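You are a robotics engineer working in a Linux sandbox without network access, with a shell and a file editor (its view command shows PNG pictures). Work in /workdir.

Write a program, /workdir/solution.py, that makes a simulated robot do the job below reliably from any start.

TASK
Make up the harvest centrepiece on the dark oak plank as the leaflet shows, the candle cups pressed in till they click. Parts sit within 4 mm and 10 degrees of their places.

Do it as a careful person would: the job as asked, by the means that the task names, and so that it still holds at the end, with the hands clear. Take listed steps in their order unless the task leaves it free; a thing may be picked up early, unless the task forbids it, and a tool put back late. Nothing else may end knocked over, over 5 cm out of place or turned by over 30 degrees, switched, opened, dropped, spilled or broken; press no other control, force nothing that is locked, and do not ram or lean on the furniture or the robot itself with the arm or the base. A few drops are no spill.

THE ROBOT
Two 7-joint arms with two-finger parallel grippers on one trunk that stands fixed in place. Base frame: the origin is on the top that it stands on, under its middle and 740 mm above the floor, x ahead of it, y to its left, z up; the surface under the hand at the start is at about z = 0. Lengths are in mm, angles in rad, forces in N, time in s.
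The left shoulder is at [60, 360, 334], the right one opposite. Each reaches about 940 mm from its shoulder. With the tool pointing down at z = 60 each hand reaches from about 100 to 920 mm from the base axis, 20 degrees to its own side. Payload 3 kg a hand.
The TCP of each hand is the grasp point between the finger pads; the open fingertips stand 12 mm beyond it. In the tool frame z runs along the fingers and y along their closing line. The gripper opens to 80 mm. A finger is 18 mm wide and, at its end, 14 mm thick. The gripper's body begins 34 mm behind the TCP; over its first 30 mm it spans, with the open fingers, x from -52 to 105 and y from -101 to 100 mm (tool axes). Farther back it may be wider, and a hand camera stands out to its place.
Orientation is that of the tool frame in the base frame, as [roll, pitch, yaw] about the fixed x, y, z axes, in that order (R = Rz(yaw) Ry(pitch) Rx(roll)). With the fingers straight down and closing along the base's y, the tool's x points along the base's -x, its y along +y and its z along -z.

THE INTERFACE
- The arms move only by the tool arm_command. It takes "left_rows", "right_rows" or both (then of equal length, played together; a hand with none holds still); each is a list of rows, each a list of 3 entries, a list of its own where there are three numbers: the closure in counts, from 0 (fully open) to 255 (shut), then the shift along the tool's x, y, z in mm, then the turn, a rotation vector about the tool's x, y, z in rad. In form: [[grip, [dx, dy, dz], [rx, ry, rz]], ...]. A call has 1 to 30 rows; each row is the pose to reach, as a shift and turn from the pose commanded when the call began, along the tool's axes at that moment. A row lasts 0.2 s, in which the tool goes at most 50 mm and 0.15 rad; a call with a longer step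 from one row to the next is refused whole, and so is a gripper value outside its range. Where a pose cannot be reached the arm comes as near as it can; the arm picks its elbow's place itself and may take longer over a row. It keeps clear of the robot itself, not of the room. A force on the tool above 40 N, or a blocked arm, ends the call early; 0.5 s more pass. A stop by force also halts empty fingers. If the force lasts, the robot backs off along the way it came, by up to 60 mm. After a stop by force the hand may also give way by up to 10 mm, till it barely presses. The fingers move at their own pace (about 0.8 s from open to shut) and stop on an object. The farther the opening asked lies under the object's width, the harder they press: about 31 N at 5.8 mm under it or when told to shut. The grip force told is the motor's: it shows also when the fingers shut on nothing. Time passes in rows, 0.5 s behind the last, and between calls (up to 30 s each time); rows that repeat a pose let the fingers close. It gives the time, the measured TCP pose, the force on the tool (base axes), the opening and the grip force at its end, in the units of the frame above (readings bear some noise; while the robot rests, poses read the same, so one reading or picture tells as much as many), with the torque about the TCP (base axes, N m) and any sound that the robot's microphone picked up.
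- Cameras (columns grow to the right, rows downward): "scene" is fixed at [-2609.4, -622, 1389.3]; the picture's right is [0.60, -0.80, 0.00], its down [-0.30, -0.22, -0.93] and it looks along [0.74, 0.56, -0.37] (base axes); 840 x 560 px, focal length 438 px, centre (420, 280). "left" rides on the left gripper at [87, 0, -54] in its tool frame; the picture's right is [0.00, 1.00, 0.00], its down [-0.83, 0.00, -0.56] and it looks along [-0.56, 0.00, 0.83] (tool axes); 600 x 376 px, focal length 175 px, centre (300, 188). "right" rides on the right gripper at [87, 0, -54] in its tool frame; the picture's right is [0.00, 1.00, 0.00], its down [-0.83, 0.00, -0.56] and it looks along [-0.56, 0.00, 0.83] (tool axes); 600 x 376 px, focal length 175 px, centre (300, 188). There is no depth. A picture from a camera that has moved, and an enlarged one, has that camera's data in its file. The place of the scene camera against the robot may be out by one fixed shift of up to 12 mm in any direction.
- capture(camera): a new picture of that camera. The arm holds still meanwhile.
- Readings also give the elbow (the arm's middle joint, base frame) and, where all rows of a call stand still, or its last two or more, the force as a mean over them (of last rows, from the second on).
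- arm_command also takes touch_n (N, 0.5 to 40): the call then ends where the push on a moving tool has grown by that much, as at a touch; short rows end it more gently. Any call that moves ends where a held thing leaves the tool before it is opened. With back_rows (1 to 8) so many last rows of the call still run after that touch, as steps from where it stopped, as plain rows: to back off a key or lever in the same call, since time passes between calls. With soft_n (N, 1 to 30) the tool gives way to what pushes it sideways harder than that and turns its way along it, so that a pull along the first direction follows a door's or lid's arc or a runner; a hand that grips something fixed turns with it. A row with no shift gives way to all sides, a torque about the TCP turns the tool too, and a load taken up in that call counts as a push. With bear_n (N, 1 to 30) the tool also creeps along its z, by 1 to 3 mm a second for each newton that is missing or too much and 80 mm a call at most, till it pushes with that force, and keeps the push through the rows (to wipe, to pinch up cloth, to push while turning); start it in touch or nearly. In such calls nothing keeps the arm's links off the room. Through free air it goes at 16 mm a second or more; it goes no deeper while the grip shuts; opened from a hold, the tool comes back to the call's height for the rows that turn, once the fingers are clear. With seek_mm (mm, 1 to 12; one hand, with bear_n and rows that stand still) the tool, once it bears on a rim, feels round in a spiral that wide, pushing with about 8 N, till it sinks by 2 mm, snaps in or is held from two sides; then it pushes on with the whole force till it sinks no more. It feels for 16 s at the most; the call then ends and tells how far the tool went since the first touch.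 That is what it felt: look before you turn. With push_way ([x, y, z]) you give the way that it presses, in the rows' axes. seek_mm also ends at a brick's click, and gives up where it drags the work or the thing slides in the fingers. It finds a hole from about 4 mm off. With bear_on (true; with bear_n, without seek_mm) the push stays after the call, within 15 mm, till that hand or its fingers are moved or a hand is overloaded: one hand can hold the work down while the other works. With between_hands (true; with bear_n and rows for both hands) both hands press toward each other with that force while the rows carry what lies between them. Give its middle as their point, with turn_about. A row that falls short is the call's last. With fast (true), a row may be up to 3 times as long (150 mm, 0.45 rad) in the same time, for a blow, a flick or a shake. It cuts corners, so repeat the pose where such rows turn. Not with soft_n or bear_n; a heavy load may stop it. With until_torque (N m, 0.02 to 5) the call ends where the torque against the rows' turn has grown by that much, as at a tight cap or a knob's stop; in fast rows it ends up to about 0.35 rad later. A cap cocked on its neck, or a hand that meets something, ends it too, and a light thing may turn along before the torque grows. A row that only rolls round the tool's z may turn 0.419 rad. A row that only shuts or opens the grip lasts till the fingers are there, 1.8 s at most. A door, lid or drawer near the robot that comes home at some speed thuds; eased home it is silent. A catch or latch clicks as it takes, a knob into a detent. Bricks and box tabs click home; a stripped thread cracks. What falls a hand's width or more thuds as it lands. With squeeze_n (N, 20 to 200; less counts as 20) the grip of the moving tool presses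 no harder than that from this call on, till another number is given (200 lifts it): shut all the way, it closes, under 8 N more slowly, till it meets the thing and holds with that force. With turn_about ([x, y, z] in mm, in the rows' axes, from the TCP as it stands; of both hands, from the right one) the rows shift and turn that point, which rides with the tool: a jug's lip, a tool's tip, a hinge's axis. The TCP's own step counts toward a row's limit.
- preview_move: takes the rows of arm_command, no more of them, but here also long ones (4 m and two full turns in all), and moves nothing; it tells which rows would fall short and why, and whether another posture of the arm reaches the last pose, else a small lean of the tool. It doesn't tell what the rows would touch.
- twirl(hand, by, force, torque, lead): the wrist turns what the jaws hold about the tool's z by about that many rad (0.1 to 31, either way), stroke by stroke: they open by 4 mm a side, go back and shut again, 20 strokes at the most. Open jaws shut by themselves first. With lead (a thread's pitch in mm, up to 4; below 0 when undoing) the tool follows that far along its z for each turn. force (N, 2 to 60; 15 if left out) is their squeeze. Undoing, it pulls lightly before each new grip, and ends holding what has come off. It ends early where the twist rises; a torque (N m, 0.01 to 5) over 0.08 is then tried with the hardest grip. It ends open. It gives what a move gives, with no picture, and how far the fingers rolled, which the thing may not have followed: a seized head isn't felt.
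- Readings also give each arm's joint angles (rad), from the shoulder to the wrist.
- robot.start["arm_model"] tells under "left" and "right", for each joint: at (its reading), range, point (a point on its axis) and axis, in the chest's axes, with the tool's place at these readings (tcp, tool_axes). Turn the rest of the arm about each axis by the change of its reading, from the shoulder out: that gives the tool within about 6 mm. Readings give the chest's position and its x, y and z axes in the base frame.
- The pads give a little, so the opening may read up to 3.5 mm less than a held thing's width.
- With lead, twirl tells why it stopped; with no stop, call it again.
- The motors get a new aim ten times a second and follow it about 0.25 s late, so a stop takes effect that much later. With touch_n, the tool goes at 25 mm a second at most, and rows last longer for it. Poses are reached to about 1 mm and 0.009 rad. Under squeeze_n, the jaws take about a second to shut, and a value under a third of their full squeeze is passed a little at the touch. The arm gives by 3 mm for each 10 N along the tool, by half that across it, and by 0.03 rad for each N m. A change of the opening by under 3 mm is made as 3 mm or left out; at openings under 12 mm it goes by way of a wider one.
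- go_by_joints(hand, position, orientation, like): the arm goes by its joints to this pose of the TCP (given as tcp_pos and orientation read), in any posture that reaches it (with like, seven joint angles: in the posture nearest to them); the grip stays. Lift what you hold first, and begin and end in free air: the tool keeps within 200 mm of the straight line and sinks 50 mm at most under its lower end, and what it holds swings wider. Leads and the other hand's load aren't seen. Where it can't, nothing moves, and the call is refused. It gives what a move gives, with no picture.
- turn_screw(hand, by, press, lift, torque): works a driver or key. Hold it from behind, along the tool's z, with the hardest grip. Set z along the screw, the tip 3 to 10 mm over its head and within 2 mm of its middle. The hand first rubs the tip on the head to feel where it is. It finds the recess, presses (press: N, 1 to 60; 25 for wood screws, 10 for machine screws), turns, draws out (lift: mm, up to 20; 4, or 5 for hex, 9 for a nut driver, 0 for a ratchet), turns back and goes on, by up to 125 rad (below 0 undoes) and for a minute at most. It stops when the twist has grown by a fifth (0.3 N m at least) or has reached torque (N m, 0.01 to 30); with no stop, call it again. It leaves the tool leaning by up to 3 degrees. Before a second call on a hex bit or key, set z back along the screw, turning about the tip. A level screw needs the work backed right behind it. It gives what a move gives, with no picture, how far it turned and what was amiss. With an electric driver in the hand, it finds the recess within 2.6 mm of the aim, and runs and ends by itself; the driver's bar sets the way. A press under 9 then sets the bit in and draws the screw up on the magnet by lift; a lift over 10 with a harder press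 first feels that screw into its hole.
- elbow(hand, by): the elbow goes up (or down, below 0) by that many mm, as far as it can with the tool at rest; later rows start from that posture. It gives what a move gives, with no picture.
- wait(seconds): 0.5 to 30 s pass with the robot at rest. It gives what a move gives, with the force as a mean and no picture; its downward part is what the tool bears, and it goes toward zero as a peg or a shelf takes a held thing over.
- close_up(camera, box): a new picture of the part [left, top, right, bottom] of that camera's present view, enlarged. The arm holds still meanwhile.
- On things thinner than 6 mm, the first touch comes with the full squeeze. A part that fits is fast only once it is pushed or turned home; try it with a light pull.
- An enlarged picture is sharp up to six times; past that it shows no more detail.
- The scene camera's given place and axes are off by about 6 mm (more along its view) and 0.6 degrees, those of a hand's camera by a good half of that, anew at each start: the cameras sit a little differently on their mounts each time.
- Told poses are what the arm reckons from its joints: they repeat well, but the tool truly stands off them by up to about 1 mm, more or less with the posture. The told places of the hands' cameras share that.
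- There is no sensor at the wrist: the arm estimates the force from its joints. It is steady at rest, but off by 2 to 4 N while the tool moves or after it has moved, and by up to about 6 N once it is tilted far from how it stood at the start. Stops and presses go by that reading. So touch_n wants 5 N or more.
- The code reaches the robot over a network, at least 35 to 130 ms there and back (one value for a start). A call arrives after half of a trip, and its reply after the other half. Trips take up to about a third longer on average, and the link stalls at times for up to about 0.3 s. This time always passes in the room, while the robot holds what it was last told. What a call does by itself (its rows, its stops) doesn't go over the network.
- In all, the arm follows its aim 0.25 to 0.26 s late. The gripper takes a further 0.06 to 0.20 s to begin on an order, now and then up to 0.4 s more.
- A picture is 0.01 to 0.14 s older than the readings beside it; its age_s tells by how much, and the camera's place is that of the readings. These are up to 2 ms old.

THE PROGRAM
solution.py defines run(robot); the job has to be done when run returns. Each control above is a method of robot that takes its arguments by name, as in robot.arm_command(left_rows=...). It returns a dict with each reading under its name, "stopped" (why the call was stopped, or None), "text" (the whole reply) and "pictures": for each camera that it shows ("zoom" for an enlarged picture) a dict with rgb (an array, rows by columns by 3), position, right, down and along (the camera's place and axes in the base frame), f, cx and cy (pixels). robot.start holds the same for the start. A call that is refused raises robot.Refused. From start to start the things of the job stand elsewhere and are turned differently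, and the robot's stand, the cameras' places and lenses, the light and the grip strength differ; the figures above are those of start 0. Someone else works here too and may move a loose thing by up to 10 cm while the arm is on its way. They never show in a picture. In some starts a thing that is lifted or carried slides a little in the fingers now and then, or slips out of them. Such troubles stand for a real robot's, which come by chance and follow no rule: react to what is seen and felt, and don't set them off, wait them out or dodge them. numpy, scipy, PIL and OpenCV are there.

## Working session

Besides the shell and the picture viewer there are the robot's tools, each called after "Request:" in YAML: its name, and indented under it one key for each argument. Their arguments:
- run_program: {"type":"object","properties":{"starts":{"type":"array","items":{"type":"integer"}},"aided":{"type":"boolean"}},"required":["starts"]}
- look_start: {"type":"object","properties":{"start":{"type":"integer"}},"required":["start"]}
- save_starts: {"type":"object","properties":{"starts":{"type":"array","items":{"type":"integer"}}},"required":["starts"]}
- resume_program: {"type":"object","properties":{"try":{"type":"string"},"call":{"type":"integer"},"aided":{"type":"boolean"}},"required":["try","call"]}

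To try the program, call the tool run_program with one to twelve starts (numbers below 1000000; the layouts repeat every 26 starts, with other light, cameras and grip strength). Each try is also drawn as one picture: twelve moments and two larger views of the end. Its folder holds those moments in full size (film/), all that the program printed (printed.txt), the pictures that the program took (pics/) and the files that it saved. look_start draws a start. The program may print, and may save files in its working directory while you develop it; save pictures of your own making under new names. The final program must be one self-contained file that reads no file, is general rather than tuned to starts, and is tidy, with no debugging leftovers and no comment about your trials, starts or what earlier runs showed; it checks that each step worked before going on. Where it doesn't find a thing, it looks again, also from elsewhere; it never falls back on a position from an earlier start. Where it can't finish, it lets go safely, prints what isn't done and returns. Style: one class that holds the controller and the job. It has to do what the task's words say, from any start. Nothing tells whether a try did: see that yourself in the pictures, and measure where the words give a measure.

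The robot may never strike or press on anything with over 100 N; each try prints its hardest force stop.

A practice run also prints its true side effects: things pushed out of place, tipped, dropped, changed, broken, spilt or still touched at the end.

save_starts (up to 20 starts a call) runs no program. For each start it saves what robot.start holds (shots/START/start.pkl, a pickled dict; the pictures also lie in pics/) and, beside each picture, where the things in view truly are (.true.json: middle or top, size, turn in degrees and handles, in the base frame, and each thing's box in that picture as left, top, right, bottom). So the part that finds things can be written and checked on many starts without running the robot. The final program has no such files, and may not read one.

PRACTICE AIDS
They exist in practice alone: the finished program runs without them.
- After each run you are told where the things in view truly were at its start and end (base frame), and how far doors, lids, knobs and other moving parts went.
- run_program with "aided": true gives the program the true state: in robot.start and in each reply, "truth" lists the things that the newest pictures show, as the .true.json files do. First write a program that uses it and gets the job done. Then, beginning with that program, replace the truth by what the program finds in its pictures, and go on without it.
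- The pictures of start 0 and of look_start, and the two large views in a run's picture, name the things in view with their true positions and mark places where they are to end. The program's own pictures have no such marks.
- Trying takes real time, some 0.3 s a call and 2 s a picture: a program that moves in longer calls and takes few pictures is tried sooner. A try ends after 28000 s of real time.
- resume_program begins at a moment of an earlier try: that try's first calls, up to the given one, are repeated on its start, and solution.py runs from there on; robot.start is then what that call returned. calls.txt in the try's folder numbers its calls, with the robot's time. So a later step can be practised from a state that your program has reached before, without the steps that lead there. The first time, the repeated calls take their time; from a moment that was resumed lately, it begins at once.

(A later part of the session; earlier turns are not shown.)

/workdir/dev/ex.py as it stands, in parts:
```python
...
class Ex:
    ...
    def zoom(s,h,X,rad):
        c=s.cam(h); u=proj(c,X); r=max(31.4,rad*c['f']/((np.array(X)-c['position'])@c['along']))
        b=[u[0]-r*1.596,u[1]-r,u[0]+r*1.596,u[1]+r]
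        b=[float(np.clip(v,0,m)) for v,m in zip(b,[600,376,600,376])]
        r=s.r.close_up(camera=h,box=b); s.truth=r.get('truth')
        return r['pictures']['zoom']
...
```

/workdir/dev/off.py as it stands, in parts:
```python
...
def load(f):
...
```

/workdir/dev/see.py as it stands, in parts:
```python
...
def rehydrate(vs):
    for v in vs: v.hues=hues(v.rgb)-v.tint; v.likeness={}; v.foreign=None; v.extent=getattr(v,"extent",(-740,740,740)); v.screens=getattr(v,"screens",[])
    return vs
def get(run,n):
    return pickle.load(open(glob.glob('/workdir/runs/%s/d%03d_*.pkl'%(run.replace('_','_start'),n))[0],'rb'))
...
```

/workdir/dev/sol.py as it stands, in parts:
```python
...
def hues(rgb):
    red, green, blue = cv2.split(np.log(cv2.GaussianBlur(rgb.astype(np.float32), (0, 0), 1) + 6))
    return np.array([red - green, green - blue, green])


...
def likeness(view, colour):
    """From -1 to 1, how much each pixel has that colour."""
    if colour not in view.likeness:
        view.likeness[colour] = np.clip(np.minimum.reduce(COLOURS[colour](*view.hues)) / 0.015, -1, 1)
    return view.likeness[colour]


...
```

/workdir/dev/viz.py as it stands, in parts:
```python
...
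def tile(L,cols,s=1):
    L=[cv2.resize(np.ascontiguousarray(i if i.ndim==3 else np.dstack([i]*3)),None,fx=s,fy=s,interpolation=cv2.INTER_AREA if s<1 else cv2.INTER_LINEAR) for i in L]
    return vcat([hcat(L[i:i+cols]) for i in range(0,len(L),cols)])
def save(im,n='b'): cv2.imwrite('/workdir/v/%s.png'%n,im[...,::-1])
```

```bash
cd /workdir && sh dev/lg.sh 051_66 | sed -n '/green gourd/,$p' | head -150
```

```text
1336 ===== green gourd 7 t 1257.0 cpu 113.5
examine green gourd [283.96 -33.11 22.67] [-1.09 -0.56 0.46] tilt 140.16 fit 0.77 31
direct 0 44 [20, -20, 38, -38] NONE
stopover L16/l56,39/a-96/s20/h2.0/o6/w44
check 105 0.57 0.7
shut 42.0 16.8 [0.24 -0.04 0.14] [-0.09 -1.74 -0.64]
laid [532.86 -142.42 0.31] 56.67 [-0.1 -2. 1.8]
1390 ===== green gourd 7 t 1329.1 cpu 119.37
examine green gourd [558.63 -116.38 22.98] [1.06 1.12 -0.41] tilt 59.97 fit 0.65 32
direct 0 44 [0] R4/l12,48/a48/s0/h0.1/o18/w44
check 109 0.38 -0.04
1419 SETBACK the green gourd is not where it was
1419 ===== green gourd 7 t 1368.6 cpu 123.48
1437 stock 33
extent (np.float64(-530.0), np.float64(725.0), np.float64(780.0))
examine green gourd [558.18 -117.19 22.88] [-1.01 1.07 -0.32] tilt 58.9 fit 0.65 34
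direct 0 44 [0] L3/l3,56/a56/s0/h0.1/o18/w44
check 123 0.19 -0.12
1473 SETBACK the green gourd is not where it was
1473 ===== green gourd 7 t 1436.2 cpu 135.93
1490 stock 35
extent (np.float64(-530.0), np.float64(725.0), np.float64(780.0))
examine green gourd [558.53 -116.8 23.01] [0.23 0.99 0.24] tilt 59.26 fit 0.67 36
direct 0 44 [0] L4/l18,64/a64/s0/h0.1/o18/w44
check 137 0.48 -0.02
1549 SETBACK the green gourd is not where it was
1549 ===== green gourd 7 t 1506.3 cpu 149.07
1567 stock 37
extent (np.float64(-530.0), np.float64(725.0), np.float64(780.0))
examine green gourd [558.46 -116.78 23.13] [-1.62 1.65 0.67] tilt 59.16 fit 0.68 38
direct 0 44 [0] R4/l17,56/a56/s0/h0.1/o18/w44
check 151 0.43 0.17
shut 40.0 16.2 [0.04 -0.3 0.01] [0.13 -0.12 1.56]
over R3/l56/a56/s0/h0.1/o12/w44 
measured green gourd [-7.22 1.96 -8.26] 9.96 fit 0.26 open 40.0 sep 52 39
NO TIP
NO ROUTE left 35 [0.72 -0.68 -0.94 2.01 -0.58 1.68 -0.62] [-0.63 -0.34 0.23 2.97 0.58 1.51 0.24] other [0.89 0.5 0.37 1.82 0.04 1.81 0.25]
NO ROUTE left 50 [0.72 -0.68 -0.94 2.01 -0.58 1.68 -0.62] [-0.63 -0.34 0.23 2.97 0.58 1.51 0.24] other [0.89 0.5 0.37 1.82 0.04 1.81 0.25]
NO ROUTE left 35 [-0.6 -0.34 0.19 2.97 0.58 1.5 0.25] [0.26 -0.17 0.18 2.33 0.53 1.09 -1.93] other [0.89 0.5 0.37 1.82 0.04 1.81 0.25]
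NO ROUTE left 50 [-0.6 -0.34 0.19 2.97 0.58 1.5 0.25] [0.26 -0.17 0.18 2.33 0.53 1.09 -1.93] other [0.89 0.5 0.37 1.82 0.04 1.81 0.25]
measured green gourd [73.44 10.9 9.28] 52.95 fit -0.4 open 40.0 sep 53 40
NO TIP
NO ROUTE left 35 [0.71 -0.66 -0.94 2. -0.57 1.68 -0.63] [-1.28 0.85 1.07 2.8 -2.19 -0.34 -2.8] other [0.23 0.03 0.69 2.5 0.4 1.53 0.3]
NO ROUTE left 50 [0.71 -0.66 -0.94 2. -0.57 1.68 -0.63] [-1.28 0.85 1.07 2.8 -2.19 -0.34 -2.8] other [0.23 0.03 0.69 2.5 0.4 1.53 0.3]
SWING left None None [-1.34 1.03 1.87 1.96 -1.77 0.1 -1.31] [-0.07 -0.26 -0.09 -0.06 -0.03 -0.23 0.22]
SWING left None None [0.02 1.43 1.81 1.1 -0.51 1.4 0.64] [-0.02 -0.33 -0.42 0.02 0.53 -0.07 -0.22]
measured green gourd [68.95 5. 1.83] 63.29 fit -0.4 open 40.0 sep 71 41
NO TIP
measured green gourd [0.37 1.04 -0.55] 0.95 fit 0.51 open 40.0 sep 53 42
over R3/l57/a57/s-1/h0.1/o12/w44 
 push 2.1/2 1.2/-0
verify green gourd [1.51 -2.08 -1.24] 1.69 fit 0.62 43
1806 ===== striped gourd 8 t 1768.1 cpu 197.6
examine striped gourd [477.59 -239.35 20.87] [0.56 1.67 0.29] tilt 141.09 fit 0.8 44
direct 0 46 [0] NONE
stopover R10/l53,35/a-88/s0/h0.1/o18/w46
check 166 1.0 0.8
shut 41.5 14.9 [0.44 -0.3 -0.17] [-2.07 -0.08 0.3]
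shift right [-0. -0. -11.5] TOUCH None [-1.5 1.1 0.2]
laid [567.74 -114.95 1.42] 54.8 [-1.5 1.1 0.2]
1842 ===== striped gourd 8 t 1832.6 cpu 202.11
examine striped gourd [537.14 -119.91 21.15] [0.46 -5.04 -2.18] tilt 56.65 fit 0.71 45
direct 0 46 [0] R4/l33,24/a-24/s0/h0.6/o18/w46
check 170 3.99 -0.9
1860 SETBACK the striped gourd is not where it was
1860 ===== striped gourd 8 t 1865.3 cpu 205.27
1874 stock 46
extent (np.float64(-530.0), np.float64(725.0), np.float64(780.0))
examine striped gourd [481.97 -129.95 21.38] [-0.6 1.17 0.2] tilt 57.15 fit 0.77 47
direct 0 46 [0] L5/l9,48/a48/s0/h0.6/o18/w46
check 184 0.37 0.88
shut 41.8 14.4 [0.37 0.21 -0.1] [0.35 -1.4 1.28]
over L3/l48/a48/s0/h0.6/o12/w46 
measured striped gourd [0.17 -0.45 -0.92] 0.39 fit 0.4 open 41.5 sep 65 48
 push 2.0/-1 1.1/0
anchor NONE [187, 188]
verify striped gourd [0.22 0.44 -0.05] 1.6 fit 0.7 49
final heather posy 0.18
anchor NONE [191, 192]
verify heather posy [1.31 2.5 1.8] 4.68 fit 0.41 50
final heather posy 0.19
anchor NONE [193, 194]
verify heather posy [0.84 -0.51 1.73] 2.86 fit 0.32 51
final tall candle 0.16
anchor NONE [195, 196]
verify tall candle [0.3 -0.35 -1.4] 0.75 fit 0.6 52
final short candle 0.45
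final short candle 0.44
final white gourd 0.75
final orange gourd 0.46
final green gourd 0.1
anchor NONE [197, 198]
verify green gourd [0.53 -2.67 -0.89] 1.26 fit 0.51 53
final striped gourd 0.41
END 2064.7 cpu 217.93 [346.16 101.37 4.89]
```

```bash
cd /workdir && cat src/35_grasp.py; ls shots | head -30; python3 -c "
import json,glob
for f in sorted(glob.glob('shots/0/pics/*.true.json'))[:1]:
    print(open(f).read()[:5000])
"
```

```text
# ---------------------------------------------------------------- ways to hold and to push

RUN_UP = 12  # mm of free travel before a push
SWIVELS = (0, 0.4, -0.4, 0.7, -0.7, 0.95, -0.95)  # closing fingers turn a slender part square to their pads


def upright(sort, tip):
    return SimpleNamespace(sort=sort, tip=np.asarray(tip, float), axis=Z)


def pinch(hold):
    """The opening to ask of the fingers: shut, but on a gourd only so far that it keeps no dent if it gives way."""
    if hold.sort.family != "gourd":
        return 0
    return 0.85 * min(np.ptp(part_points(hold.sort, hold.tip, hold.axis)[hold.sort.spans[1], 1]), hold.width)


def holds(sort, grip):
    """Poses of a part in the tool's frame for one way to hold it, each with a cost."""
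    width, heights, skews = grip
    found = []
    for height, back, pitch, skew in itertools.product(heights, (0, 3, 6, 8.5), range(-176, 177, 8), skews):
        R = rot(0, np.radians(skew)) @ tool_axes(0, pitch)
        p = height * Z - back * R[:, 2]
        hold = seen_from(upright(sort, (0, 0, 0)), p, R)
        solids = part_solids(hold)
        firm = [body for body, (colour, _) in zip(solids, sort.pieces) if colour != "heather"]
        if clearance(PALM, solids) > 4 and clearance(finger_balls(width + 4), firm) > 1:
            hold.width = width
            hold.cost = (back / 8) ** 2 + (skew / 22) ** 2 + max(p[2] + 3 - sort.length, 3 - p[2], 0) / 1.5
            found.append(hold)
    return found


def way_out(R, sideways):
    """The direction in which open fingers leave what lies between them: the steepest, or along the fingers."""
    return -R[..., 2] if sideways else unit(Z - R[..., 2:, 1] * R[..., :, 1])


def tool_poses(holds, part, solids, letting_go, matching=None, wide=False):
    """All free tool poses at which a part at that pose lies in the fingers as one of the holds says.

    Each has its hold's number, the fingers' opening, the way up from it, and a cost for each hand."""
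    step, margin = (10, 3) if len(holds) > 1 else (4, 0)
    spins = frame_along(part.axis) @ rot(2, np.radians(np.arange(0, 360, step)))
    R = (spins @ np.array([frame_along(hold.axis).T for hold in holds])[:, None]).reshape(-1, 3, 3)
    number = np.arange(len(R)) // len(spins)
    p = part.tip - np.einsum("nij,nj->ni", R, np.array([hold.tip for hold in holds])[number])
    ways = SimpleNamespace(p=p, R=R, number=number, gap=np.full(len(R), 30.0))
    sideways = part.axis[2] > 0.5 and holds[0].width < 20

    def keep(chosen):
        vars(ways).update({name: values[chosen] for name, values in vars(ways).items()})

    def swept_gap(balls, lengths):
        if not len(ways.p):
            return ways.gap
        shifts = [k * (Z if letting_go else way_out(ways.R, sideways)) for k in lengths]
        shifts += [-k * ways.R[:, :, 2] for k in (20, 45) if letting_go]
        gap = np.min([clearance(carried(balls, ways.p + shift, ways.R), solids[1:], 30) for shift in shifts], 0)
        return np.where(clearance(carried(balls, ways.p, ways.R), [BENCH]) > 1.2, np.minimum(gap, ways.gap), 0)

    keep((R[:, 2, 2] < -0.2) & (np.abs(R[:, 2, 1]) < 0.75))
    if matching:
        keep(np.isin(ways.number, matching.number[np.minimum(*matching.cost.values()) < 25]))
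    plays = (12, 6) if letting_go else (60, 45, 32) if wide else (18, 6)
    keep(np.max([swept_gap(finger_balls(holds[0].width + play)[::4], (0,)) for play in plays], 0) > 1)
    ways.gap = swept_gap(PALM + (0, 0, 0, margin), (0, 25, 55))
    keep(ways.gap > 1)
    gaps = [swept_gap(finger_balls(holds[0].width + play), (0, 20)) for play in plays]
    tight = np.array([np.where(gap > 1, 9 / (np.abs(gap) + 1) + 6 / play, np.inf) for gap, play in zip(gaps, plays)])
    ways.opening = holds[0].width + np.array(plays)[tight.argmin(0)]
    ways.risk = (tight.min(0) + letting_go * (14 / (ways.gap + 2) - 0.4)
                 + 0.6 * (degrees_between(ways.R[:, :, 2], -Z) / 45) ** 2 + 2 * ways.R[:, 2, 1] ** 2)
    keep(ways.risk < np.inf)
    ways.up = 85 * (Z + 0 * ways.p if letting_go else way_out(ways.R, sideways))
    _, first, ways.twin = np.unique(np.rint(ways.R * 50).astype(int).reshape(-1, 9), True, True, axis=0)
    ways.cost = {hand: ways.risk + least_awkwardness(hand, (ways.p + ways.up)[first], ways.R[first])[ways.twin] + 0.5
                 for hand in HANDS}
    ways.solids, ways.checked = solids, {}
    return ways


def swivelled(part, height, angle, solids):
    """A lying part once closing fingers have turned it about that height of its axis; None if there is no room."""
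    pivot = part.tip + height * part.axis
    poses = [moved(part, pivot - R @ pivot, R) for R in rot(2, np.linspace(0, angle, 6))]
    gaps = clearance(np.array([part_balls(pose) for pose in poses]), solids[1:])
    return poses[-1] if gaps.min() > min(gaps[0], 0) - 1 else None


def pushes(thing, others, point, shift, opening, cost):
    """The free tool poses just short of a thing's solids from which the fingers can push it, at that point."""
    way, fingers = unit(shift), finger_balls(opening)
    side, tool = np.cross(Z, way), np.vstack([fingers, PALM + (0, 0, 0, 3)])
    others = [body for body in others + KEEP_OUT if distance_to(body, point) < 280]
    leans = [0 * Z] + [angle * axis for angle in (0.4, -0.4, 0.8, -0.8) for axis in (way, side)]
    for yaw, lean in itertools.product(range(0, 360, 180 if opening else 45), leans):
        R = turn(lean) @ np.column_stack([way, side, Z]) @ tool_axes(yaw)
        line = point - Z * (fingers[:, :3] @ R[2] - fingers[:, 3]).min() - np.outer(np.arange(100, -1, -2), way)
        for p in line[clearance(carried(fingers[::2], line, R), thing, 1) < 0][:1] - RUN_UP * way:
            down = carried(tool, p + np.outer((60, 25, 0), Z), R)
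            gap = min(clearance(down, thing + others, 8).min(), clearance(carried(PALM, p, R), [BENCH]) - 10,
                      clearance(carried(tool, np.linspace(p, p + shift + RUN_UP * way, 6), R), others, 8).min())
            if gap > 1 and clearance(carried(PALM, p + RUN_UP * way, R), thing) > 6 and opening * abs(R[2, 1]) < 9:
                yield SimpleNamespace(p=p, R=R, shift=shift + RUN_UP * way, opening=opening,
                                      cost=cost + 4 * norm(lean) - gap / 2)


def cheapest(ways, hand, count):
    """For each hold, the least cost of its tool poses."""
    least = np.full(count, np.inf)
    np.minimum.at(least, ways.number, ways.cost[hand])
    return least


def cost_of(plan):
    return plan.cost if plan else np.inf


def resting_tilts(sort):
    """The tilts at which a part rests on the bench, first the one with its tip down."""
    tilts = np.radians(np.arange(35, 91))
    lowest = (np.outer(np.cos(tilts), sort.points[:, 2]) - np.outer(np.sin(tilts), sort.points[:, 0])).argmin(1)
    tilt = min([*tilts[sort.points[lowest, 2] > 10], np.pi / 2]) + {"gourd": -0.04, "posy": -0.05}.get(sort.family, 0)
    return {"cup": [tilt, 1.85, np.pi], "gourd": [tilt, 1.6, tilt - 0.3, 2.45], "candle": [0, tilt],
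            "posy": [tilt]}[sort.family]


def resting_poses(sort, spot, tilt):
    for around in np.radians((0, 90, -90, 180, 45, -135, -45, 135)):
        axis = rot(2, around) @ rot(1, tilt) @ Z
        tip = spot - 0.55 * sort.length * axis
        lowest = part_points(sort, tip, axis)[:, 2].min()
        yield SimpleNamespace(sort=sort, axis=axis, tip=tip + Z * (1 + spot[2] - lowest))


0
1
10
11
12
13
14
15
16
17
18
19
2
20
21
22
23
24
25
3
4
5
6
7
8
9
{"time_s": 0.0, "things": [{"name": "oak plank", "centre": [310.0, -100.0, 23.0], "size": [340.0, 120.0, 45.0], "yaw": -90.0, "tilt": 0, "foot_top_z": [0.0, 45.0], "box": [81, 0, 340, 22]}, {"name": "short candle", "centre": [301.0, 265.0, 63.0], "size": [21.0, 21.0, 110.0], "yaw": -104.0, "tilt": 0, "foot_top_z": [8.0, 118.0]}, {"name": "tall candle", "centre": [319.0, 338.0, 83.0], "size": [21.0, 21.0, 150.0], "yaw": -104.0, "tilt": 0, "foot_top_z": [8.0, 158.0]}, {"name": "short candle", "centre": [283.0, 193.0, 63.0], "size": [21.0, 21.0, 110.0], "yaw": -104.0, "tilt": 0, "foot_top_z": [8.0, 118.0]}, {"name": "white gourd", "centre": [207.0, -531.0, 30.0], "size": [47.0, 46.0, 60.0], "yaw": 167.0, "tilt": 0, "foot_top_z": [0.0, 60.0]}, {"name": "orange gourd", "centre": [456.0, -191.0, 28.0], "size": [47.0, 47.0, 57.0], "yaw": 14.0, "tilt": 0, "foot_top_z": [0.0, 57.0], "box": [159, 70, 191, 102]}, {"name": "green gourd", "centre": [222.0, -129.0, 27.0], "size": [45.0, 47.0, 69.0], "yaw": -79.0, "tilt": 133, "foot_top_z": [-18.0, 72.0]}, {"name": "striped gourd", "centre": [282.0, -611.0, 31.0], "size": [46.0, 46.0, 62.0], "yaw": -96.0, "tilt": 0, "foot_top_z": [0.0, 62.0]}, {"name": "heather posy", "centre": [460.0, -427.0, 14.0], "size": [36.0, 36.0, 124.0], "yaw": 9.0, "tilt": 82, "foot_top_z": [-16.0, 43.0],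 "box": [2, 79, 89, 101]}, {"name": "heather posy", "centre": [474.0, -296.0, 14.0], "size": [36.0, 36.0, 124.0], "yaw": -122.0, "tilt": 82, "foot_top_z": [-16.0, 44.0], "box": [110, 74, 154, 114]}, {"name": "candle cup", "centre": [441.0, 292.0, 21.0], "size": [42.0, 42.0, 42.0], "yaw": 160.0, "tilt": 0, "foot_top_z": [0.0, 42.0], "box": [446, 62, 482, 91]}, {"name": "candle cup", "centre": [455.0, -78.0, 21.0], "size": [42.0, 42.0, 42.0], "yaw": -109.0, "tilt": 0, "foot_top_z": [0.0, 42.0], "box": [232, 71, 257, 99]}, {"name": "centrepiece leaflet", "centre": [643.0, -32.0, 133.0], "size": [420.0, 193.0, 265.0], "yaw": -94.0, "tilt": 0, "foot_top_z": [0.0, 265.0], "box": [100, 128, 406, 309]}, {"name": "gourd block", "centre": [325.0, -435.0, 17.0], "size": [224.0, 144.0, 34.0], "yaw": -90.0, "tilt": 0, "foot_top_z": [0.0, 34.0], "box": [0, 0, 92, 43]}]}
```

```bash
cd /workdir && cat src/32_parts.py src/30_vision.py; ls runs/051_start66/pics | sed -n '100,115p'; cat dev/see.py
```

```text
# ---------------------------------------------------------------- seeing the parts

def directions(count):
    k = np.arange(count)
    height = 1 - 2 * k / (count - 1)
    return np.column_stack([np.sqrt(1 - height ** 2) * np.cos(2.39996 * k),
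                            np.sqrt(1 - height ** 2) * np.sin(2.39996 * k), height])


def matcher(sort, views, near, detail, known=(), floor=-np.inf):
    """A function that tells how many mm² of the pictures speak for a part's pose, and how many it covers.

    What is below the floor sticks in a hole and doesn't show."""
    layers, aloft = [], near[2] > 55
    for view in views:
        scale = min(1.0, pixel_size(view, near) / detail)
        maps = {colour: cv2.resize(evidence(view, colour, known, aloft), None, fx=scale, fy=scale,
                                   interpolation=cv2.INTER_AREA) for colour in dict(sort.pieces)}
        layers.append((view, scale, [maps[colour] for colour, _ in sort.pieces], (pixel_size(view, near) / scale) ** 2))
    weights = [{"pick": 3, "stalk": 1.5, "heather": 0.4 * (near[2] < 80)}.get(colour, 1) for colour, _ in sort.pieces]

    def match(tip, axis):
        points = np.maximum(part_points(sort, tip, axis), (-np.inf, -np.inf, floor))
        total = covered = 0.0
        for view, scale, maps, area in layers:
            pixels = (project(view, points) + 0.5) * scale - 0.5
            left, top, wide, high = cv2.boundingRect(pixels.astype(np.float32))
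            window = np.s_[max(top, 0):max(top + high + 1, 0), max(left, 0):max(left + wide + 1, 0)]
            label = np.zeros(maps[0][window].shape, np.uint8)
            if not label.size:
                continue
            pixels -= max(left, 0), max(top, 0)
            for k in range(len(maps))[::1 if axis @ (view.p - near) > 0 else -1]:
                fill(label, pixels[sort.spans[k]], k + 1)
            for k, image in enumerate(maps):
                inside = image[window][label == k + 1]
                total += weights[k] * area * inside.sum()
                covered += weights[k] * area * inside.size
        return total / len(views), covered / len(views)

    return match


def showing(views, point):
    return [view for view in views if sample(view, view.hues[0], point[None, None])[1].all()]


def agreement(part, views, floor):
    """From -1 to 1, how well the pictures show a part at its noted pose."""
    if not views:
        return 0.0
    total, covered = matcher(part.sort, views, middle_of(part), 0.8, floor=floor)(part.tip, part.axis)
    return total / max(covered, 1)


def tip_shows(view, part):
    """Whether a picture shows a part's tip where its pose has it."""
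    like = cv2.blur(likeness(view, part.sort.pieces[0][0]), (5, 5))
    values, seen = sample(view, like, part.tip + np.outer(np.arange(2, 12), part.axis)[None])
    return seen.all() and values.mean() > -0.4


def offset_in(view, part):
    """How far to the side of its noted pose one picture shows a part, and how well it fits there."""
    match = matcher(part.sort, [view], middle_of(part), 0.7, floor=socket_level(part))
    across = frame_along(unit(middle_of(part) - view.p))[:, :2]
    aside = across @ climb(lambda x: match(part.tip + across @ x, part.axis)[0] - 5 * norm(x), (0, 0), (6, 6), 8)
    total, covered = match(part.tip + aside, part.axis)
    return norm(aside), total / max(covered, 1)


def refine(sort, match, middle, axis, spread, rounds, doubt=lambda tip, axis: 0):
    """The best pose near a guess; doubt(tip, axis) weighs against unlikely poses."""
    frame, lever = frame_along(axis), sort.length / 3

    def pose(x):
        along = unit(frame @ (x[3], x[4], lever))
        return middle + x[:3] - sort.middle * along, along

    tip, axis = pose(climb(lambda x: match(*pose(x))[0] - doubt(*pose(x)), np.zeros(5), [spread] * 5, rounds))
    total, covered = match(tip, axis)
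    return SimpleNamespace(sort=sort, tip=tip, axis=axis, score=total - doubt(tip, axis), fit=total / max(covered, 1))


def find_pose(sort, views, near, detail=0.4, known=()):
    """How a loose part lies, from pictures of it from several sides."""
    def doubt(tip, axis):
        lowest = part_points(sort, tip, axis)[:, 2].min()
        return 30 * max(-2 - lowest, lowest - 60, 0) + 8 * min(abs(lowest), 4)

    rough = matcher(sort, views, near, max(detail, 1.0), known)
    found = [SimpleNamespace(sort=sort, tip=near - sort.middle * Z, axis=Z, score=-np.inf)]
    for count, spread in ((100, 6), (350, 3)):
        middle, axes = middle_of(found[0]), directions(count)
        scores = np.array([rough(middle - sort.middle * axis, axis)[0] for axis in axes])
        for _ in range(4):
            axis = axes[scores.argmax()]
            scores[degrees_between(axes, axis) < 45] = -np.inf
            found += [refine(sort, rough, middle, way * axis, spread, 8, doubt) for way in (1, -1)]
        found.sort(key=lambda part: -part.score)
    fine = matcher(sort, views, near, detail, known)
    rival = next((part for part in found if degrees_between(part.axis, found[0].axis) > 30), found[0])
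    return max((refine(sort, fine, middle_of(part), part.axis, 1.5, 12, doubt) for part in (found[0], rival)),
               key=lambda part: part.score)


def spot(sort, views, xs, ys, known):
    """Places where the pictures agree on a patch of the part's colour, the clearest first."""
    colour, profile = next(piece for piece in sort.pieces if piece[1][-1][0] > sort.middle)
    radius = max(r for _, r in profile) / (xs[1] - xs[0])
    maps = [np.maximum(evidence(view, colour, known), 0) for view in views]
    levels = np.arange(8, 76, 9)
    votes = [overhead(views, maps, grid(xs, ys, z)) for z in levels]
    votes = np.array([cv2.GaussianBlur(vote, (0, 0), 0.5 * radius) - cv2.GaussianBlur(vote, (0, 0), 2.5 * radius)
                      for vote in votes])
    places = []
    while len(places) < 3 and votes.max() > 0.15:
        k, i, j = np.unravel_index(votes.argmax(), votes.shape)
        places.append(np.array([xs[i], ys[j], levels[k]], float))
        spot.last = getattr(spot, "last", [])[:len(places) - 1] + [votes.max()]  #DBG
        votes[:, norm(grid(xs - xs[i], ys - ys[j]), axis=-1) < 28] = 0
    return places


# ---------------------------------------------------------------- seeing the boards

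def climb(score, start, spread, rounds):
    """Maximise a rough function by a cloud of samples that follows the best of them."""
    random = np.random.default_rng(0)
    mean, cover = np.array(start, float), np.diag(np.square(spread, dtype=float))
    weights = np.log(8.5 / np.arange(1, 9))
    weights /= weights.sum()
    for _ in range(rounds):
        steps = random.multivariate_normal(0 * mean, cover, 14)
        steps = np.vstack([steps, -steps])
        best = steps[np.argsort([-score(mean + step) for step in steps])[:8]]
        mean, cover = mean + weights @ best, 0.45 * cover + 0.55 * (weights * best.T) @ best
    return mean


def overhead(views, maps, points):
    """The mean of what the views' maps show at a grid of points."""
    values, seen = map(np.array, zip(*[sample(view, image, points) for view, image in zip(views, maps)]))
    return ((values * seen).sum(0) / np.maximum(seen.sum(0), min(len(views), 1.5))).astype(np.float32)


def bench_extent(views):
    """How far the bench reaches to the right, to the left and ahead, where the wall is."""
    xs, ys = np.arange(150.0, 850, 5), np.arange(-1000.0, 1000, 5)
    bench = overhead(views, [np.maximum(likeness(view, "bench"), 0) for view in views], grid(xs, ys))
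    beyond = np.append(ys[cv2.blur(bench, (3, 1))[xs < 650].mean(0) < 0.15], (-1000, 1000))
    right, left = beyond[beyond < -250].max(), beyond[beyond > 250].min()
    share = bench[:, (right < ys) & (ys < left)].mean(1)
    return right, left, min([*xs[(xs > 670) & (share < 0.15)], 820])


def fit_outline(views, colour, shape, start, spread, rounds=12):
    """The place (x, y, yaw) at which a convex shape covers most of a colour and least of the bench."""
    maps = [np.maximum(likeness(view, colour), 0) - np.maximum(likeness(view, "bench"), 0.1) for view in views]
    maps = [cv2.resize(image, None, fx=0.5, fy=0.5, interpolation=cv2.INTER_AREA) for image in maps]

    def score(place):
        points = shape(place)
        return sum(image[fill(np.zeros(image.shape, np.uint8), project(view, points) / 2 - 0.25) > 0].sum()
                   for view, image in zip(views, maps))

    place = climb(score, start, (spread, spread, spread / 200), rounds)
    return place, score(place)


def find_board(views, name, xs, ys, others):
    """The place of a board, but for a half turn, apart from the other solids; None if there is none."""
    length, width, height = BOARDS[name]
    points = grid(xs, ys, height)
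    top = overhead(views, [likeness(view, "oak" if name == "plank" else "wood") for view in views], points)
    for other in others:
        top[distance_to(other, points * (1, 1, 0.5)) < 4] = -1
    offsets = (xs[1] - xs[0]) * np.arange(-45, 46)
    best, place = 0.0, None
    for yaw in np.linspace(0, np.pi, 60, endpoint=False):
        beyond = distance_to(board_solid(name, (0, 0, yaw)), grid(offsets, offsets, 10))
        inside, around = beyond < 0, (beyond > 4) & (beyond < 24)
        response = cv2.filter2D(top + 1, -1, inside / inside.sum() - 0.3 * around / around.sum(),
                                borderType=cv2.BORDER_CONSTANT) - 0.7
        if response.max() > best:
            i, j = np.unravel_index(response.argmax(), response.shape)
            best, place = response.max(), (xs[i], ys[j], yaw)
    find_board.last = best  #DBG
    return place and fit_board(views, name, place)


def fit_board(views, name, near):
    return fit_outline(views, "wood", lambda place: corners(board_solid(name, place)), near, 3)[0]


def half_turns(place):
    return place, place + (0, 0, np.pi)


def hole_darkness(views, place):
    """How much darker the plank's top is at its holes than beside them."""
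    points = on_board(place, HOLES[:, None] + np.outer((0, -14, 14), X))
    shade = overhead(views, [view.hues[2] - np.abs(view.hues[0]) for view in views], points)
    return (shade[:, 1:].mean(1) - shade[:, 0]).mean()


def candle_redness(views, place):
    points = on_board(place, CANDLE_SOCKETS[1:, None] + np.outer(np.linspace(35, 95, 7), Z))
    return overhead(views, [likeness(view, "red") for view in views], points).mean()


def find_leaflet(views):
    return max((fit_outline(views, "paper", lambda at: on_board(at, LEAFLET_CORNERS), (530, y, 0), 30)
                for y in (-150, 0, 150)), key=lambda found: found[1])[0]


def find_hole(view, guess, radius, reach):
    """The pixel of the middle of a dark, round hole in a level top near the guess; else None."""
    step = 0.25
    offsets = np.arange(-reach - radius - 3, reach + radius + 3, step)
    points = grid(offsets, offsets) + guess
    patch, seen = sample(view, view.rgb[..., 0].astype(np.float32), points)
    if seen.mean() < 0.5:
        return None
    patch = cv2.GaussianBlur(patch, (0, 0), 1.2)
    width = int(2 * (radius + 2.5) / step) | 1
    shade = patch / np.maximum(cv2.morphologyEx(patch, cv2.MORPH_CLOSE, np.ones((width, width))), 1)
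    best = None
    for level in (0.6, 0.72):
        outlines, _ = cv2.findContours((shade < level).astype(np.uint8), cv2.RETR_EXTERNAL, cv2.CHAIN_APPROX_NONE)
        for outline in outlines:
            columns, rows = outline[:, 0].T
            if len(rows) < 30 or not seen[rows, columns].all():
                continue
            rim = (points[rows, columns] - guess)[:, :2]
            middle = np.linalg.lstsq(np.column_stack([2 * rim, np.ones(len(rim))]), (rim ** 2).sum(1), rcond=None)[0][:2]
            radii = norm(rim - middle, axis=1)
            if abs(radii.mean() - radius) < 0.9 and radii.std() < 0.3 and norm(middle) < reach:
                best, reach = guess + (*middle, 0), norm(middle)
                view.last_radius = radii.mean(), radii.std()  #DBG
        if best is not None:
            return project(view, best)
    return None


def hole_misses(sightings, place):
    """By how many mm the sighted holes miss those of a plank at that place."""
    holes = on_board(place, HOLES)
    return np.concatenate([(project(view, holes[k]) - pixel) * pixel_size(view, holes[k])
                           for view, k, pixel in sightings])


1100_zoom.png
1108_zoom.json
1108_zoom.png
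1124_zoom.json
1124_zoom.png
1127_zoom.json
1127_zoom.png
1145_zoom.json
1145_zoom.png
1150_zoom.json
1150_zoom.png
1155_zoom.json
1155_zoom.png
1158_zoom.json
1158_zoom.png
1161_zoom.json
from off import *
def rehydrate(vs):
    for v in vs: v.hues=hues(v.rgb)-v.tint; v.likeness={}; v.foreign=None; v.extent=getattr(v,"extent",(-740,740,740)); v.screens=getattr(v,"screens",[])
    return vs
def get(run,n):
    return pickle.load(open(glob.glob('/workdir/runs/%s/d%03d_*.pkl'%(run.replace('_','_start'),n))[0],'rb'))
if __name__=='__main__':
    L=[]
    for a in sys.argv[2:]:
        run,ns=a.split(':')
        for n in ns.split(','):
            if n[0]=='p':
                f=sorted(glob.glob('/workdir/runs/%s/pics/*zoom.png'%run.replace('_','_start')),key=lambda f:int(f.split('/')[-1].split('_')[0]))[int(n[1:])-1]; L.append(label(cv2.imread(f)[::-1,::-1,::-1].copy(),run+n))
            else:
                o=get(run,int(n))
                if isinstance(o,list): L+=[v.rgb[::-1,::-1] for v in o]
                else: L+=[label(draw(v,o[1],False)[::-1,::-1].copy(),'%s d%s'%(run,n)) for v in o[0]]
    s=float(sys.argv[1]); save(tile(L,int(2.9/s),s))
```

```bash
cd /workdir && cat src/25_camera.py; cat dev/dbg.py
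```

```text
# ---------------------------------------------------------------- pictures and colours

CAMERA_AT = np.array([87.0, 0, -54])
CAMERA_AXES = rot(1, -0.598) @ rot(2, np.pi / 2)
PICTURE = np.array([600.0, 376.0])
CLEAR_VIEW = (108, 0, 492, 240)

# Each colour as margins that must all be positive, in the logs of red/green (a), green/blue (b)
# and green (v), all taken against those of the bench top.
COLOURS = {
    "bench": lambda a, b, v: (0.05 - abs(a), 0.055 - abs(b - 0.01)),
    "wood": lambda a, b, v: (a - 0.06, 0.3 - a, 0.32 - b, b + 0.1, a - b + 0.07),
    "oak": lambda a, b, v: (a - 0.06, 0.22 - a, b + 0.1, a - b - 0.075),
    "paper": lambda a, b, v: (-0.05 - b, b + 0.25, 0.02 - a, a + 0.15),
    "pick": lambda a, b, v: (a - 0.04, 0.29 - a, b - 0.06, 0.38 - b, b - 1.1 * a + 0.015, 1.5 * a - b + 0.05,
                             (v + 0.65 + 2.5 * b) / 20),
    "stalk": lambda a, b, v: (np.maximum(a + b - 0.2, (-1 - v) / 10), 0.5 - b, a + 0.08, (-0.3 - v) / 10),
    "brass": lambda a, b, v: ((b - 0.3) / 4,
                              np.maximum(np.minimum(a - 0.03 - 0.13 * b, 0.18 + 0.13 * b - 0.1 * v - a), 0.004)),
    "orange": lambda a, b, v: ((b - 0.33) / 4, a - 0.18, np.maximum(a - 0.25 - 0.08 * b, 0.004)),
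    "striped": lambda a, b, v: (b - 0.07, b - a - 0.04, np.maximum(0.06 + 0.12 * b - a, -0.002), a + 0.08),
    "white": lambda a, b, v: (-0.035 - b, b + 0.22, 0.01 - a, a + 0.12, (v + 0.5) / 10),
    "green": lambda a, b, v: (0.5 * b - 0.06 - a, a + 0.33, 0.25 - b, (-0.2 - v - 3 * np.maximum(b, 0)) / 10),
    "red": lambda a, b, v: ((a - 0.38) / 4, (0.25 - abs(b)) / 3),
    "cream": lambda a, b, v: (0.06 - abs(a - 0.005), 0.075 - abs(b)),
    "tube": lambda a, b, v: ((-0.22 - a) / 3, b + 0.03),
    "heather": lambda a, b, v: (np.maximum(np.minimum(a - 0.1, -0.15 - b), np.minimum(-0.07 - a, 0.012)) / 2,),
}


def camera_on(p, R):
    return SimpleNamespace(p=p + R @ CAMERA_AT, R=R @ CAMERA_AXES, f=174.7, centre=PICTURE / 2)


def remount(view, error):
    """Correct a picture's told camera pose by the error of that camera's mount."""
    p, R = view.told
    view.p, view.R = p + R @ error[:3], R @ turn(error[3:])
    return view


def project(view, points):
    local = (points - view.p) @ view.R
    return view.centre + view.f * local[..., :2] / np.maximum(local[..., 2:], 1.0)


def pixel_size(view, points):
    return (points - view.p) @ view.R[:, 2] / view.f


def in_clear_view(camera, point, border=0):
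    column, row = project(camera, point)
    return bool(CLEAR_VIEW[0] + border < column < CLEAR_VIEW[2] - border and border < row < CLEAR_VIEW[3] - border)


def sample(view, image, points):
    """What an image of this view shows at a grid of points, and where the view covers them."""
    pixels = project(view, points).astype(np.float32)
    seen = ((pixels >= 0) & (pixels <= np.array(image.shape[1::-1]) - 1)).all(-1)
    seen &= (points - view.p) @ view.R[:, 2] > 5
    return cv2.remap(image, pixels, None, cv2.INTER_LINEAR, borderMode=cv2.BORDER_REPLICATE), seen


def grid(xs, ys, z=0.0):
    x, y = np.meshgrid(xs, ys, indexing="ij")
    return np.stack([x, y, np.full(x.shape, float(z))], -1)


def hues(rgb):
    red, green, blue = cv2.split(np.log(cv2.GaussianBlur(rgb.astype(np.float32), (0, 0), 1) + 6))
    return np.array([red - green, green - blue, green])


def smoothness(view):
    """Positive where the picture is plain in some direction, unlike the bench's grain."""
    down, across = np.gradient(cv2.GaussianBlur(view.hues[2], (0, 0), 0.7))
    rough = np.inf
    for angle in np.linspace(0, np.pi, 24, endpoint=False):
        c, s = float(np.cos(angle)), float(np.sin(angle))
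        line = cv2.line(np.zeros((25, 25), np.float32), (round(12 - 12 * c), round(12 - 12 * s)),
                        (round(12 + 12 * c), round(12 + 12 * s)), 1)
        line /= line.sum()
        slope = c * across + s * down
        rough = np.minimum(rough, cv2.filter2D(np.abs(slope - cv2.filter2D(slope, -1, line)), -1, line))
    grain = np.median(rough[likeness(view, "bench") >= min(0, likeness(view, "bench").max())])
    return np.clip(5 * (0.75 - cv2.GaussianBlur(rough, (0, 0), 1.5) / grain), -1, 1)


def likeness(view, colour):
    """From -1 to 1, how much each pixel has that colour."""
    if colour not in view.likeness:
        view.likeness[colour] = np.clip(np.minimum.reduce(COLOURS[colour](*view.hues)) / 0.015, -1, 1)
    return view.likeness[colour]


def fill(image, pixels, value=1):
    outline = cv2.convexHull(np.rint(np.clip(pixels, -4000, 4000) * 16).astype(np.int32))
    return cv2.fillConvexPoly(image, outline, value, cv2.LINE_8, 4)


def silhouette(view, hulls=(), balls=()):
    """The pixels covered by convex sets of points and by balls."""
    image = np.zeros(view.rgb.shape[:2], np.uint8)
    ring = rot(2, np.linspace(0, 2 * np.pi, 16, endpoint=False)) @ X
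    discs = [ball[:3] + ball[3] * ring @ frame_along(unit(ball[:3] - view.p)).T for ball in balls]
    for points in [*hulls, *discs]:
        if (pixel_size(view, points) > 0).mean() > 0.6:
            fill(image, project(view, points))
    return image > 0


def over_bench(view):
    """The pixels that look down on the robot's own bench."""
    rows, columns = np.indices(view.rgb.shape[:2])
    rays = np.dstack([columns - view.centre[0], rows - view.centre[1], view.f + 0 * rows]) @ view.R.T
    x, y, _ = np.moveaxis(view.p + rays * view.p[2] / np.maximum(-rays[..., 2:], 1e-3), -1, 0)
    right, left, depth = view.extent
    return (x < depth - 20) & (right + 10 < y) & (y < left - 10)


def evidence(view, colour, known=(), aloft=False):
    """What each pixel says for or against a thing of that colour, other than the known parts.

    What may hide the thing says little, as the boards may unless it is aloft. So do the leaflet, the robot
    and the room beyond the bench, which share some colours with the parts."""
    like = likeness(view, colour)
    if colour == "cream":
        view.plain = smoothness(view) if view.plain is None else view.plain
        like = np.where(silhouette(view, view.boards), like, np.minimum(like, 0.6 * view.plain))
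    if colour in ("white", "heather") or colour == "green" and not aloft:
        if view.foreign is None:
            view.foreign = silhouette(view, view.furniture, view.robot) | ~over_bench(view)
        like = np.where(view.foreign, np.minimum(like, 0.15 * (colour != "heather")), like)
    if known:
        taken = silhouette(view, [part_points(part.sort, part.tip, part.axis) for part in known])
        like = np.where(taken, np.minimum(like, 0.15), like)
    backdrop = likeness(view, "wood" if colour == "cream" else "bench") > 0
    if aloft:
        backdrop |= likeness(view, "wood") > 0
    like = np.where((like < 0) & ~backdrop, 0.4 * like, like)
    return np.where(silhouette(view, view.screens), 0.15 * like, like)


import os; os.environ["OPENBLAS_NUM_THREADS"]="1"
import sys, time, pickle
import numpy as np
np.set_printoptions(precision=2, suppress=True, linewidth=200)
_T0 = time.time(); _N = [0]
def dbg(*a):
    print("[%4d]" % (time.time() - _T0), *[round(float(v), 2) if isinstance(v, (float, np.floating)) else v for v in a], file=open("log.txt", "a"), flush=True)
def dump(name, obj):
    _N[0] += 1
    pickle.dump(obj, open("d%03d_%s.pkl" % (_N[0], name), "wb"))
    return _N[0]
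def slim(views):
    from types import SimpleNamespace
    return [SimpleNamespace(**{**vars(v), 'hues': None, 'likeness': {}, 'plain': None, 'foreign': None, 'tint': (hues(v.rgb) - v.hues)[:, :1, :1].copy()}) for v in views]
def show(b):
    return 'NONE' if not b else '%s%.0f/l%s/a%.0f/s%.0f/h%.1f/o%.0f' % (b.hand[0].upper(), b.cost, ','.join('%.0f' % degrees_between(m.R[:, 2], -Z) for m in b.moves), np.degrees(np.arctan2(b.hold.axis[0], -b.hold.axis[2])), np.degrees(np.arcsin(b.hold.axis[1])), b.hold.cost, b.moves[0].opening - b.hold.width) + "/w%.0f" % b.hold.width
```

```bash
cd /workdir/dev && python3 see.py .7 051_66:p109,p123,p137,p151,32,39,40,41,42
```

```text
(no output)
```

View /workdir/v/b.png

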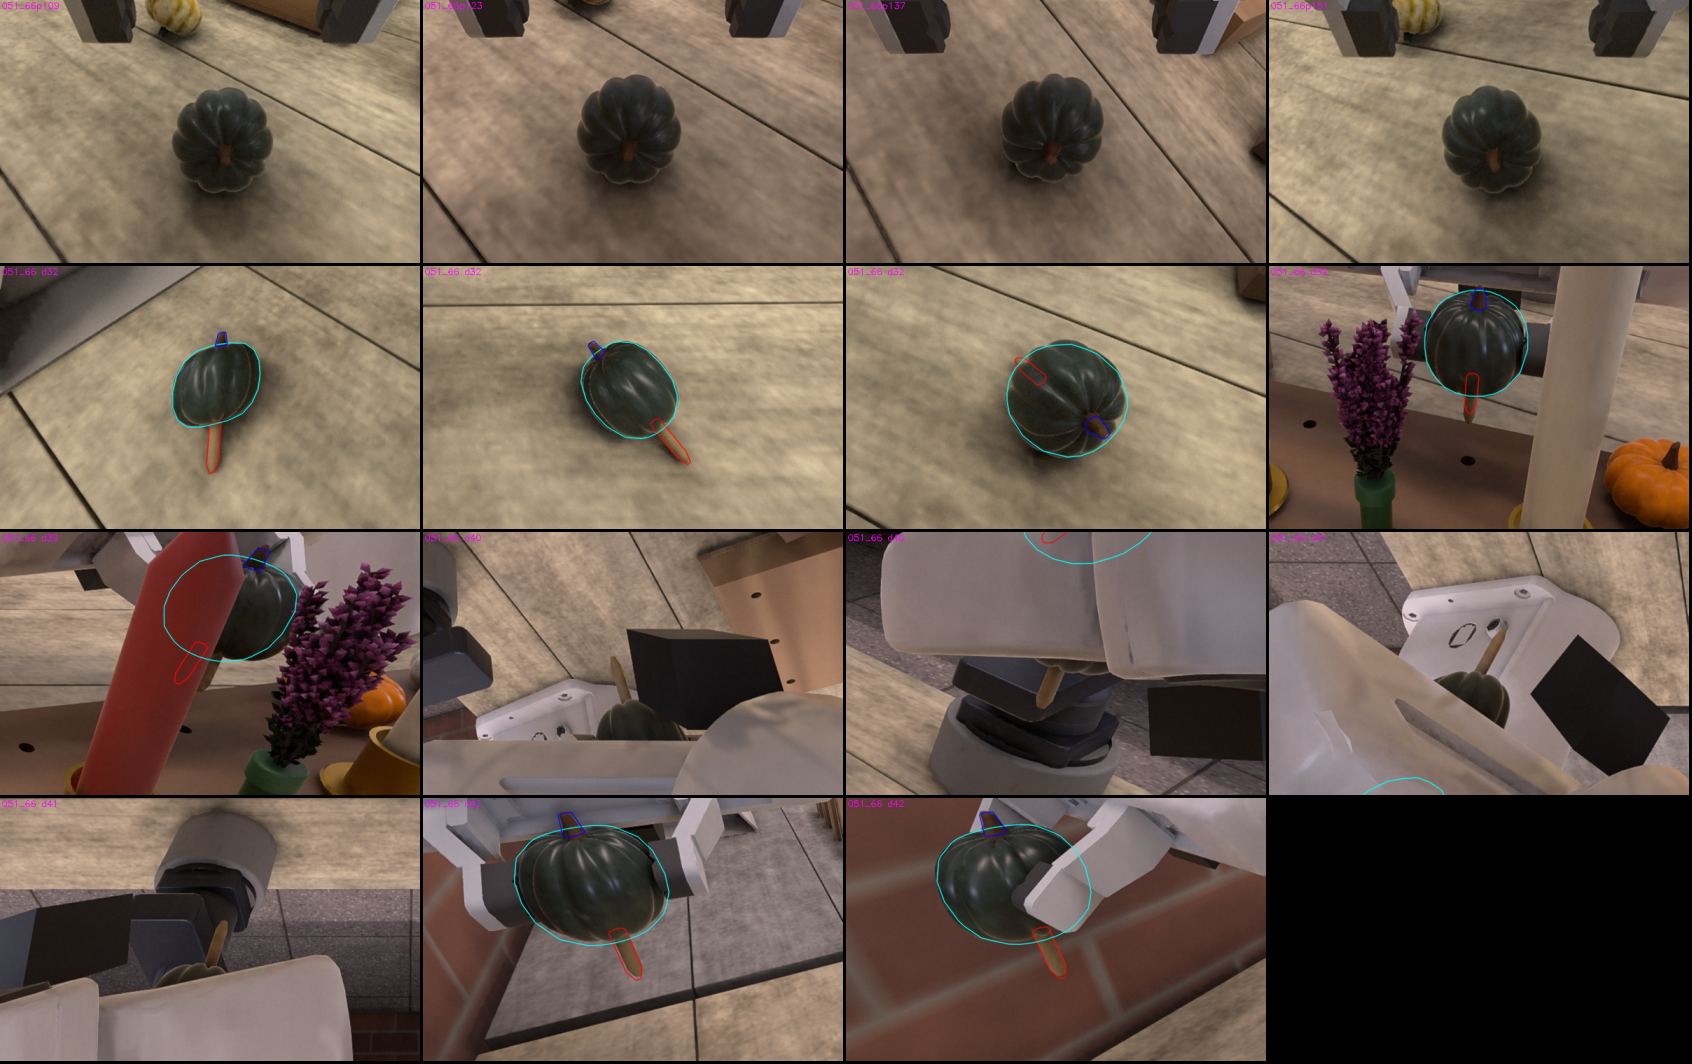

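```bash
cd /workdir/dev && cat off.py | head -40; cat > t_chk.py <<'EOF'
from see import *
import json
vs,found=get('051_66',32); rehydrate(vs)
fs=sorted(glob.glob('/workdir/runs/051_start66/pics/*zoom.png'),key=lambda f:int(f.split('/')[-1].split('_')[0]))
sv=get('051_66',33); tint={v.hand:v.tint for v in sv}
L=[]
for n,hand in ((109,'right'),(123,'left'),(137,'left'),(151,'right')):
    f=fs[n-1]; j=json.load(open(f[:-3]+'json')); rgb=cv2.imread(f)[:,:,::-1].copy()
    print(j)
    h=hues(rgb)-tint[hand]
    v=SimpleNamespace(hues=h,likeness={})
    l=likeness(v,'green')
    H,W=l.shape; print(h[:,H//2-30:H//2+30,W//2-30:W//2+30].reshape(3,-1).mean(1))
    L+=[rgb,np.dstack([(l*127+128).astype(np.uint8)]*3)]
save(tile(L,4,.6))
EOF
python3 t_chk.py
```

```text
import os; os.environ['OMP_NUM_THREADS']='1'; os.environ['OPENBLAS_NUM_THREADS']='1'
from sol import *; from viz import *
import glob
cv2.setNumThreads(1)
SORTS={s.name:s for s in [CUP,POSY,TALL,SHORT]+GOURDS}
def load(f):
    d=pickle.load(open(f,'rb')); n=len(d['S'])//2
    tint={h:np.median(hues(d['S'][i].rgb),(1,2),keepdims=True) for h,i in (('left',n-1),('right',-1))}
    B={};paper=[]
    for t in d['T']:
        nm=t['name'].replace('oak ',''); ce=np.array(t['centre']); a=np.radians(t['yaw'])
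        if nm in BOARDS: B[nm]=np.array([ce[0],ce[1],a])
        elif 'leaflet' in nm: a+=np.pi/2; d['leaflet']=np.array([ce[0]-96*np.cos(a),ce[1]-96*np.sin(a),a]); paper=leaflet_solids(d['leaflet'])
    d['B']=B
    for v in d['S']+d['C']+[v for _,vs in d['V'] for v in vs]:
        v.hues=hues(v.rgb)-tint[v.hand]; v.likeness={}; v.boards=[board_solid(*x) for x in B.items()]; v.paper=paper
        v.robot=np.vstack([link_balls(h,REST)[:6] for h in HANDS])
    return d
def draw(v,p,crop=True):
    im=v.rgb.copy(); px=project(v,part_points(p.sort,p.tip,p.axis))
    for sp,c in zip(p.sort.spans,((255,0,0),(0,255,255),(0,0,255))): cv2.polylines(im,[cv2.convexHull(np.rint(px[sp]*16).astype(np.int32))],True,c,1,cv2.LINE_AA,4)
    if not crop: return im
    c=(px.min(0)+px.max(0))/2; r=int(min((px.max(0)-px.min(0)).max()*.6+10,400))
    return cv2.resize(cv2.getRectSubPix(im,(2*r,2*r),tuple(map(float,np.clip(c,0,(599,375))))),(200,200),interpolation=cv2.INTER_AREA)[::-1,::-1].copy()
def label(im,t): cv2.putText(im,t,(2,12),0,.42,(255,0,255),1); return im
{'position': [629.3, -50.9, 120.7], 'right': [0.6854, -0.7282, -0.0016], 'down': [-0.5032, -0.4753, 0.7217], 'along': [-0.5262, -0.4938, -0.6922], 'f': 431.5, 'cx': 298.9, 'cy': 198.9, 'age_s': 0.043}
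[-0.04 -0.01 -1.43]
{'position': [623.7, -56.4, 134.7], 'right': [0.688, -0.7258, 0.0016], 'down': [-0.5805, -0.5488, 0.6015], 'along': [-0.4357, -0.4148, -0.7988], 'f': 451.3, 'cx': 299.7, 'cy': 177.5, 'age_s': 0.024}
[-0.01 -0.01 -1.54]
{'position': [635.6, -74.4, 141.8], 'right': [0.7714, -0.5648, -0.2933], 'down': [-0.4125, -0.7946, 0.4454], 'along': [-0.4847, -0.2225, -0.846], 'f': 464.6, 'cx': 298.1, 'cy': 150.1, 'age_s': 0.047}
[-0.03 -0.01 -1.49]
{'position': [615.1, -41.7, 132.9], 'right': [0.5138, -0.8048, 0.297], 'down': [-0.7775, -0.2905, 0.5577], 'along': [-0.3625, -0.5175, -0.7751], 'f': 453.6, 'cx': 301.8, 'cy': 172.9, 'age_s': 0.049}
[-0.09 -0.03 -1.3 ]
```

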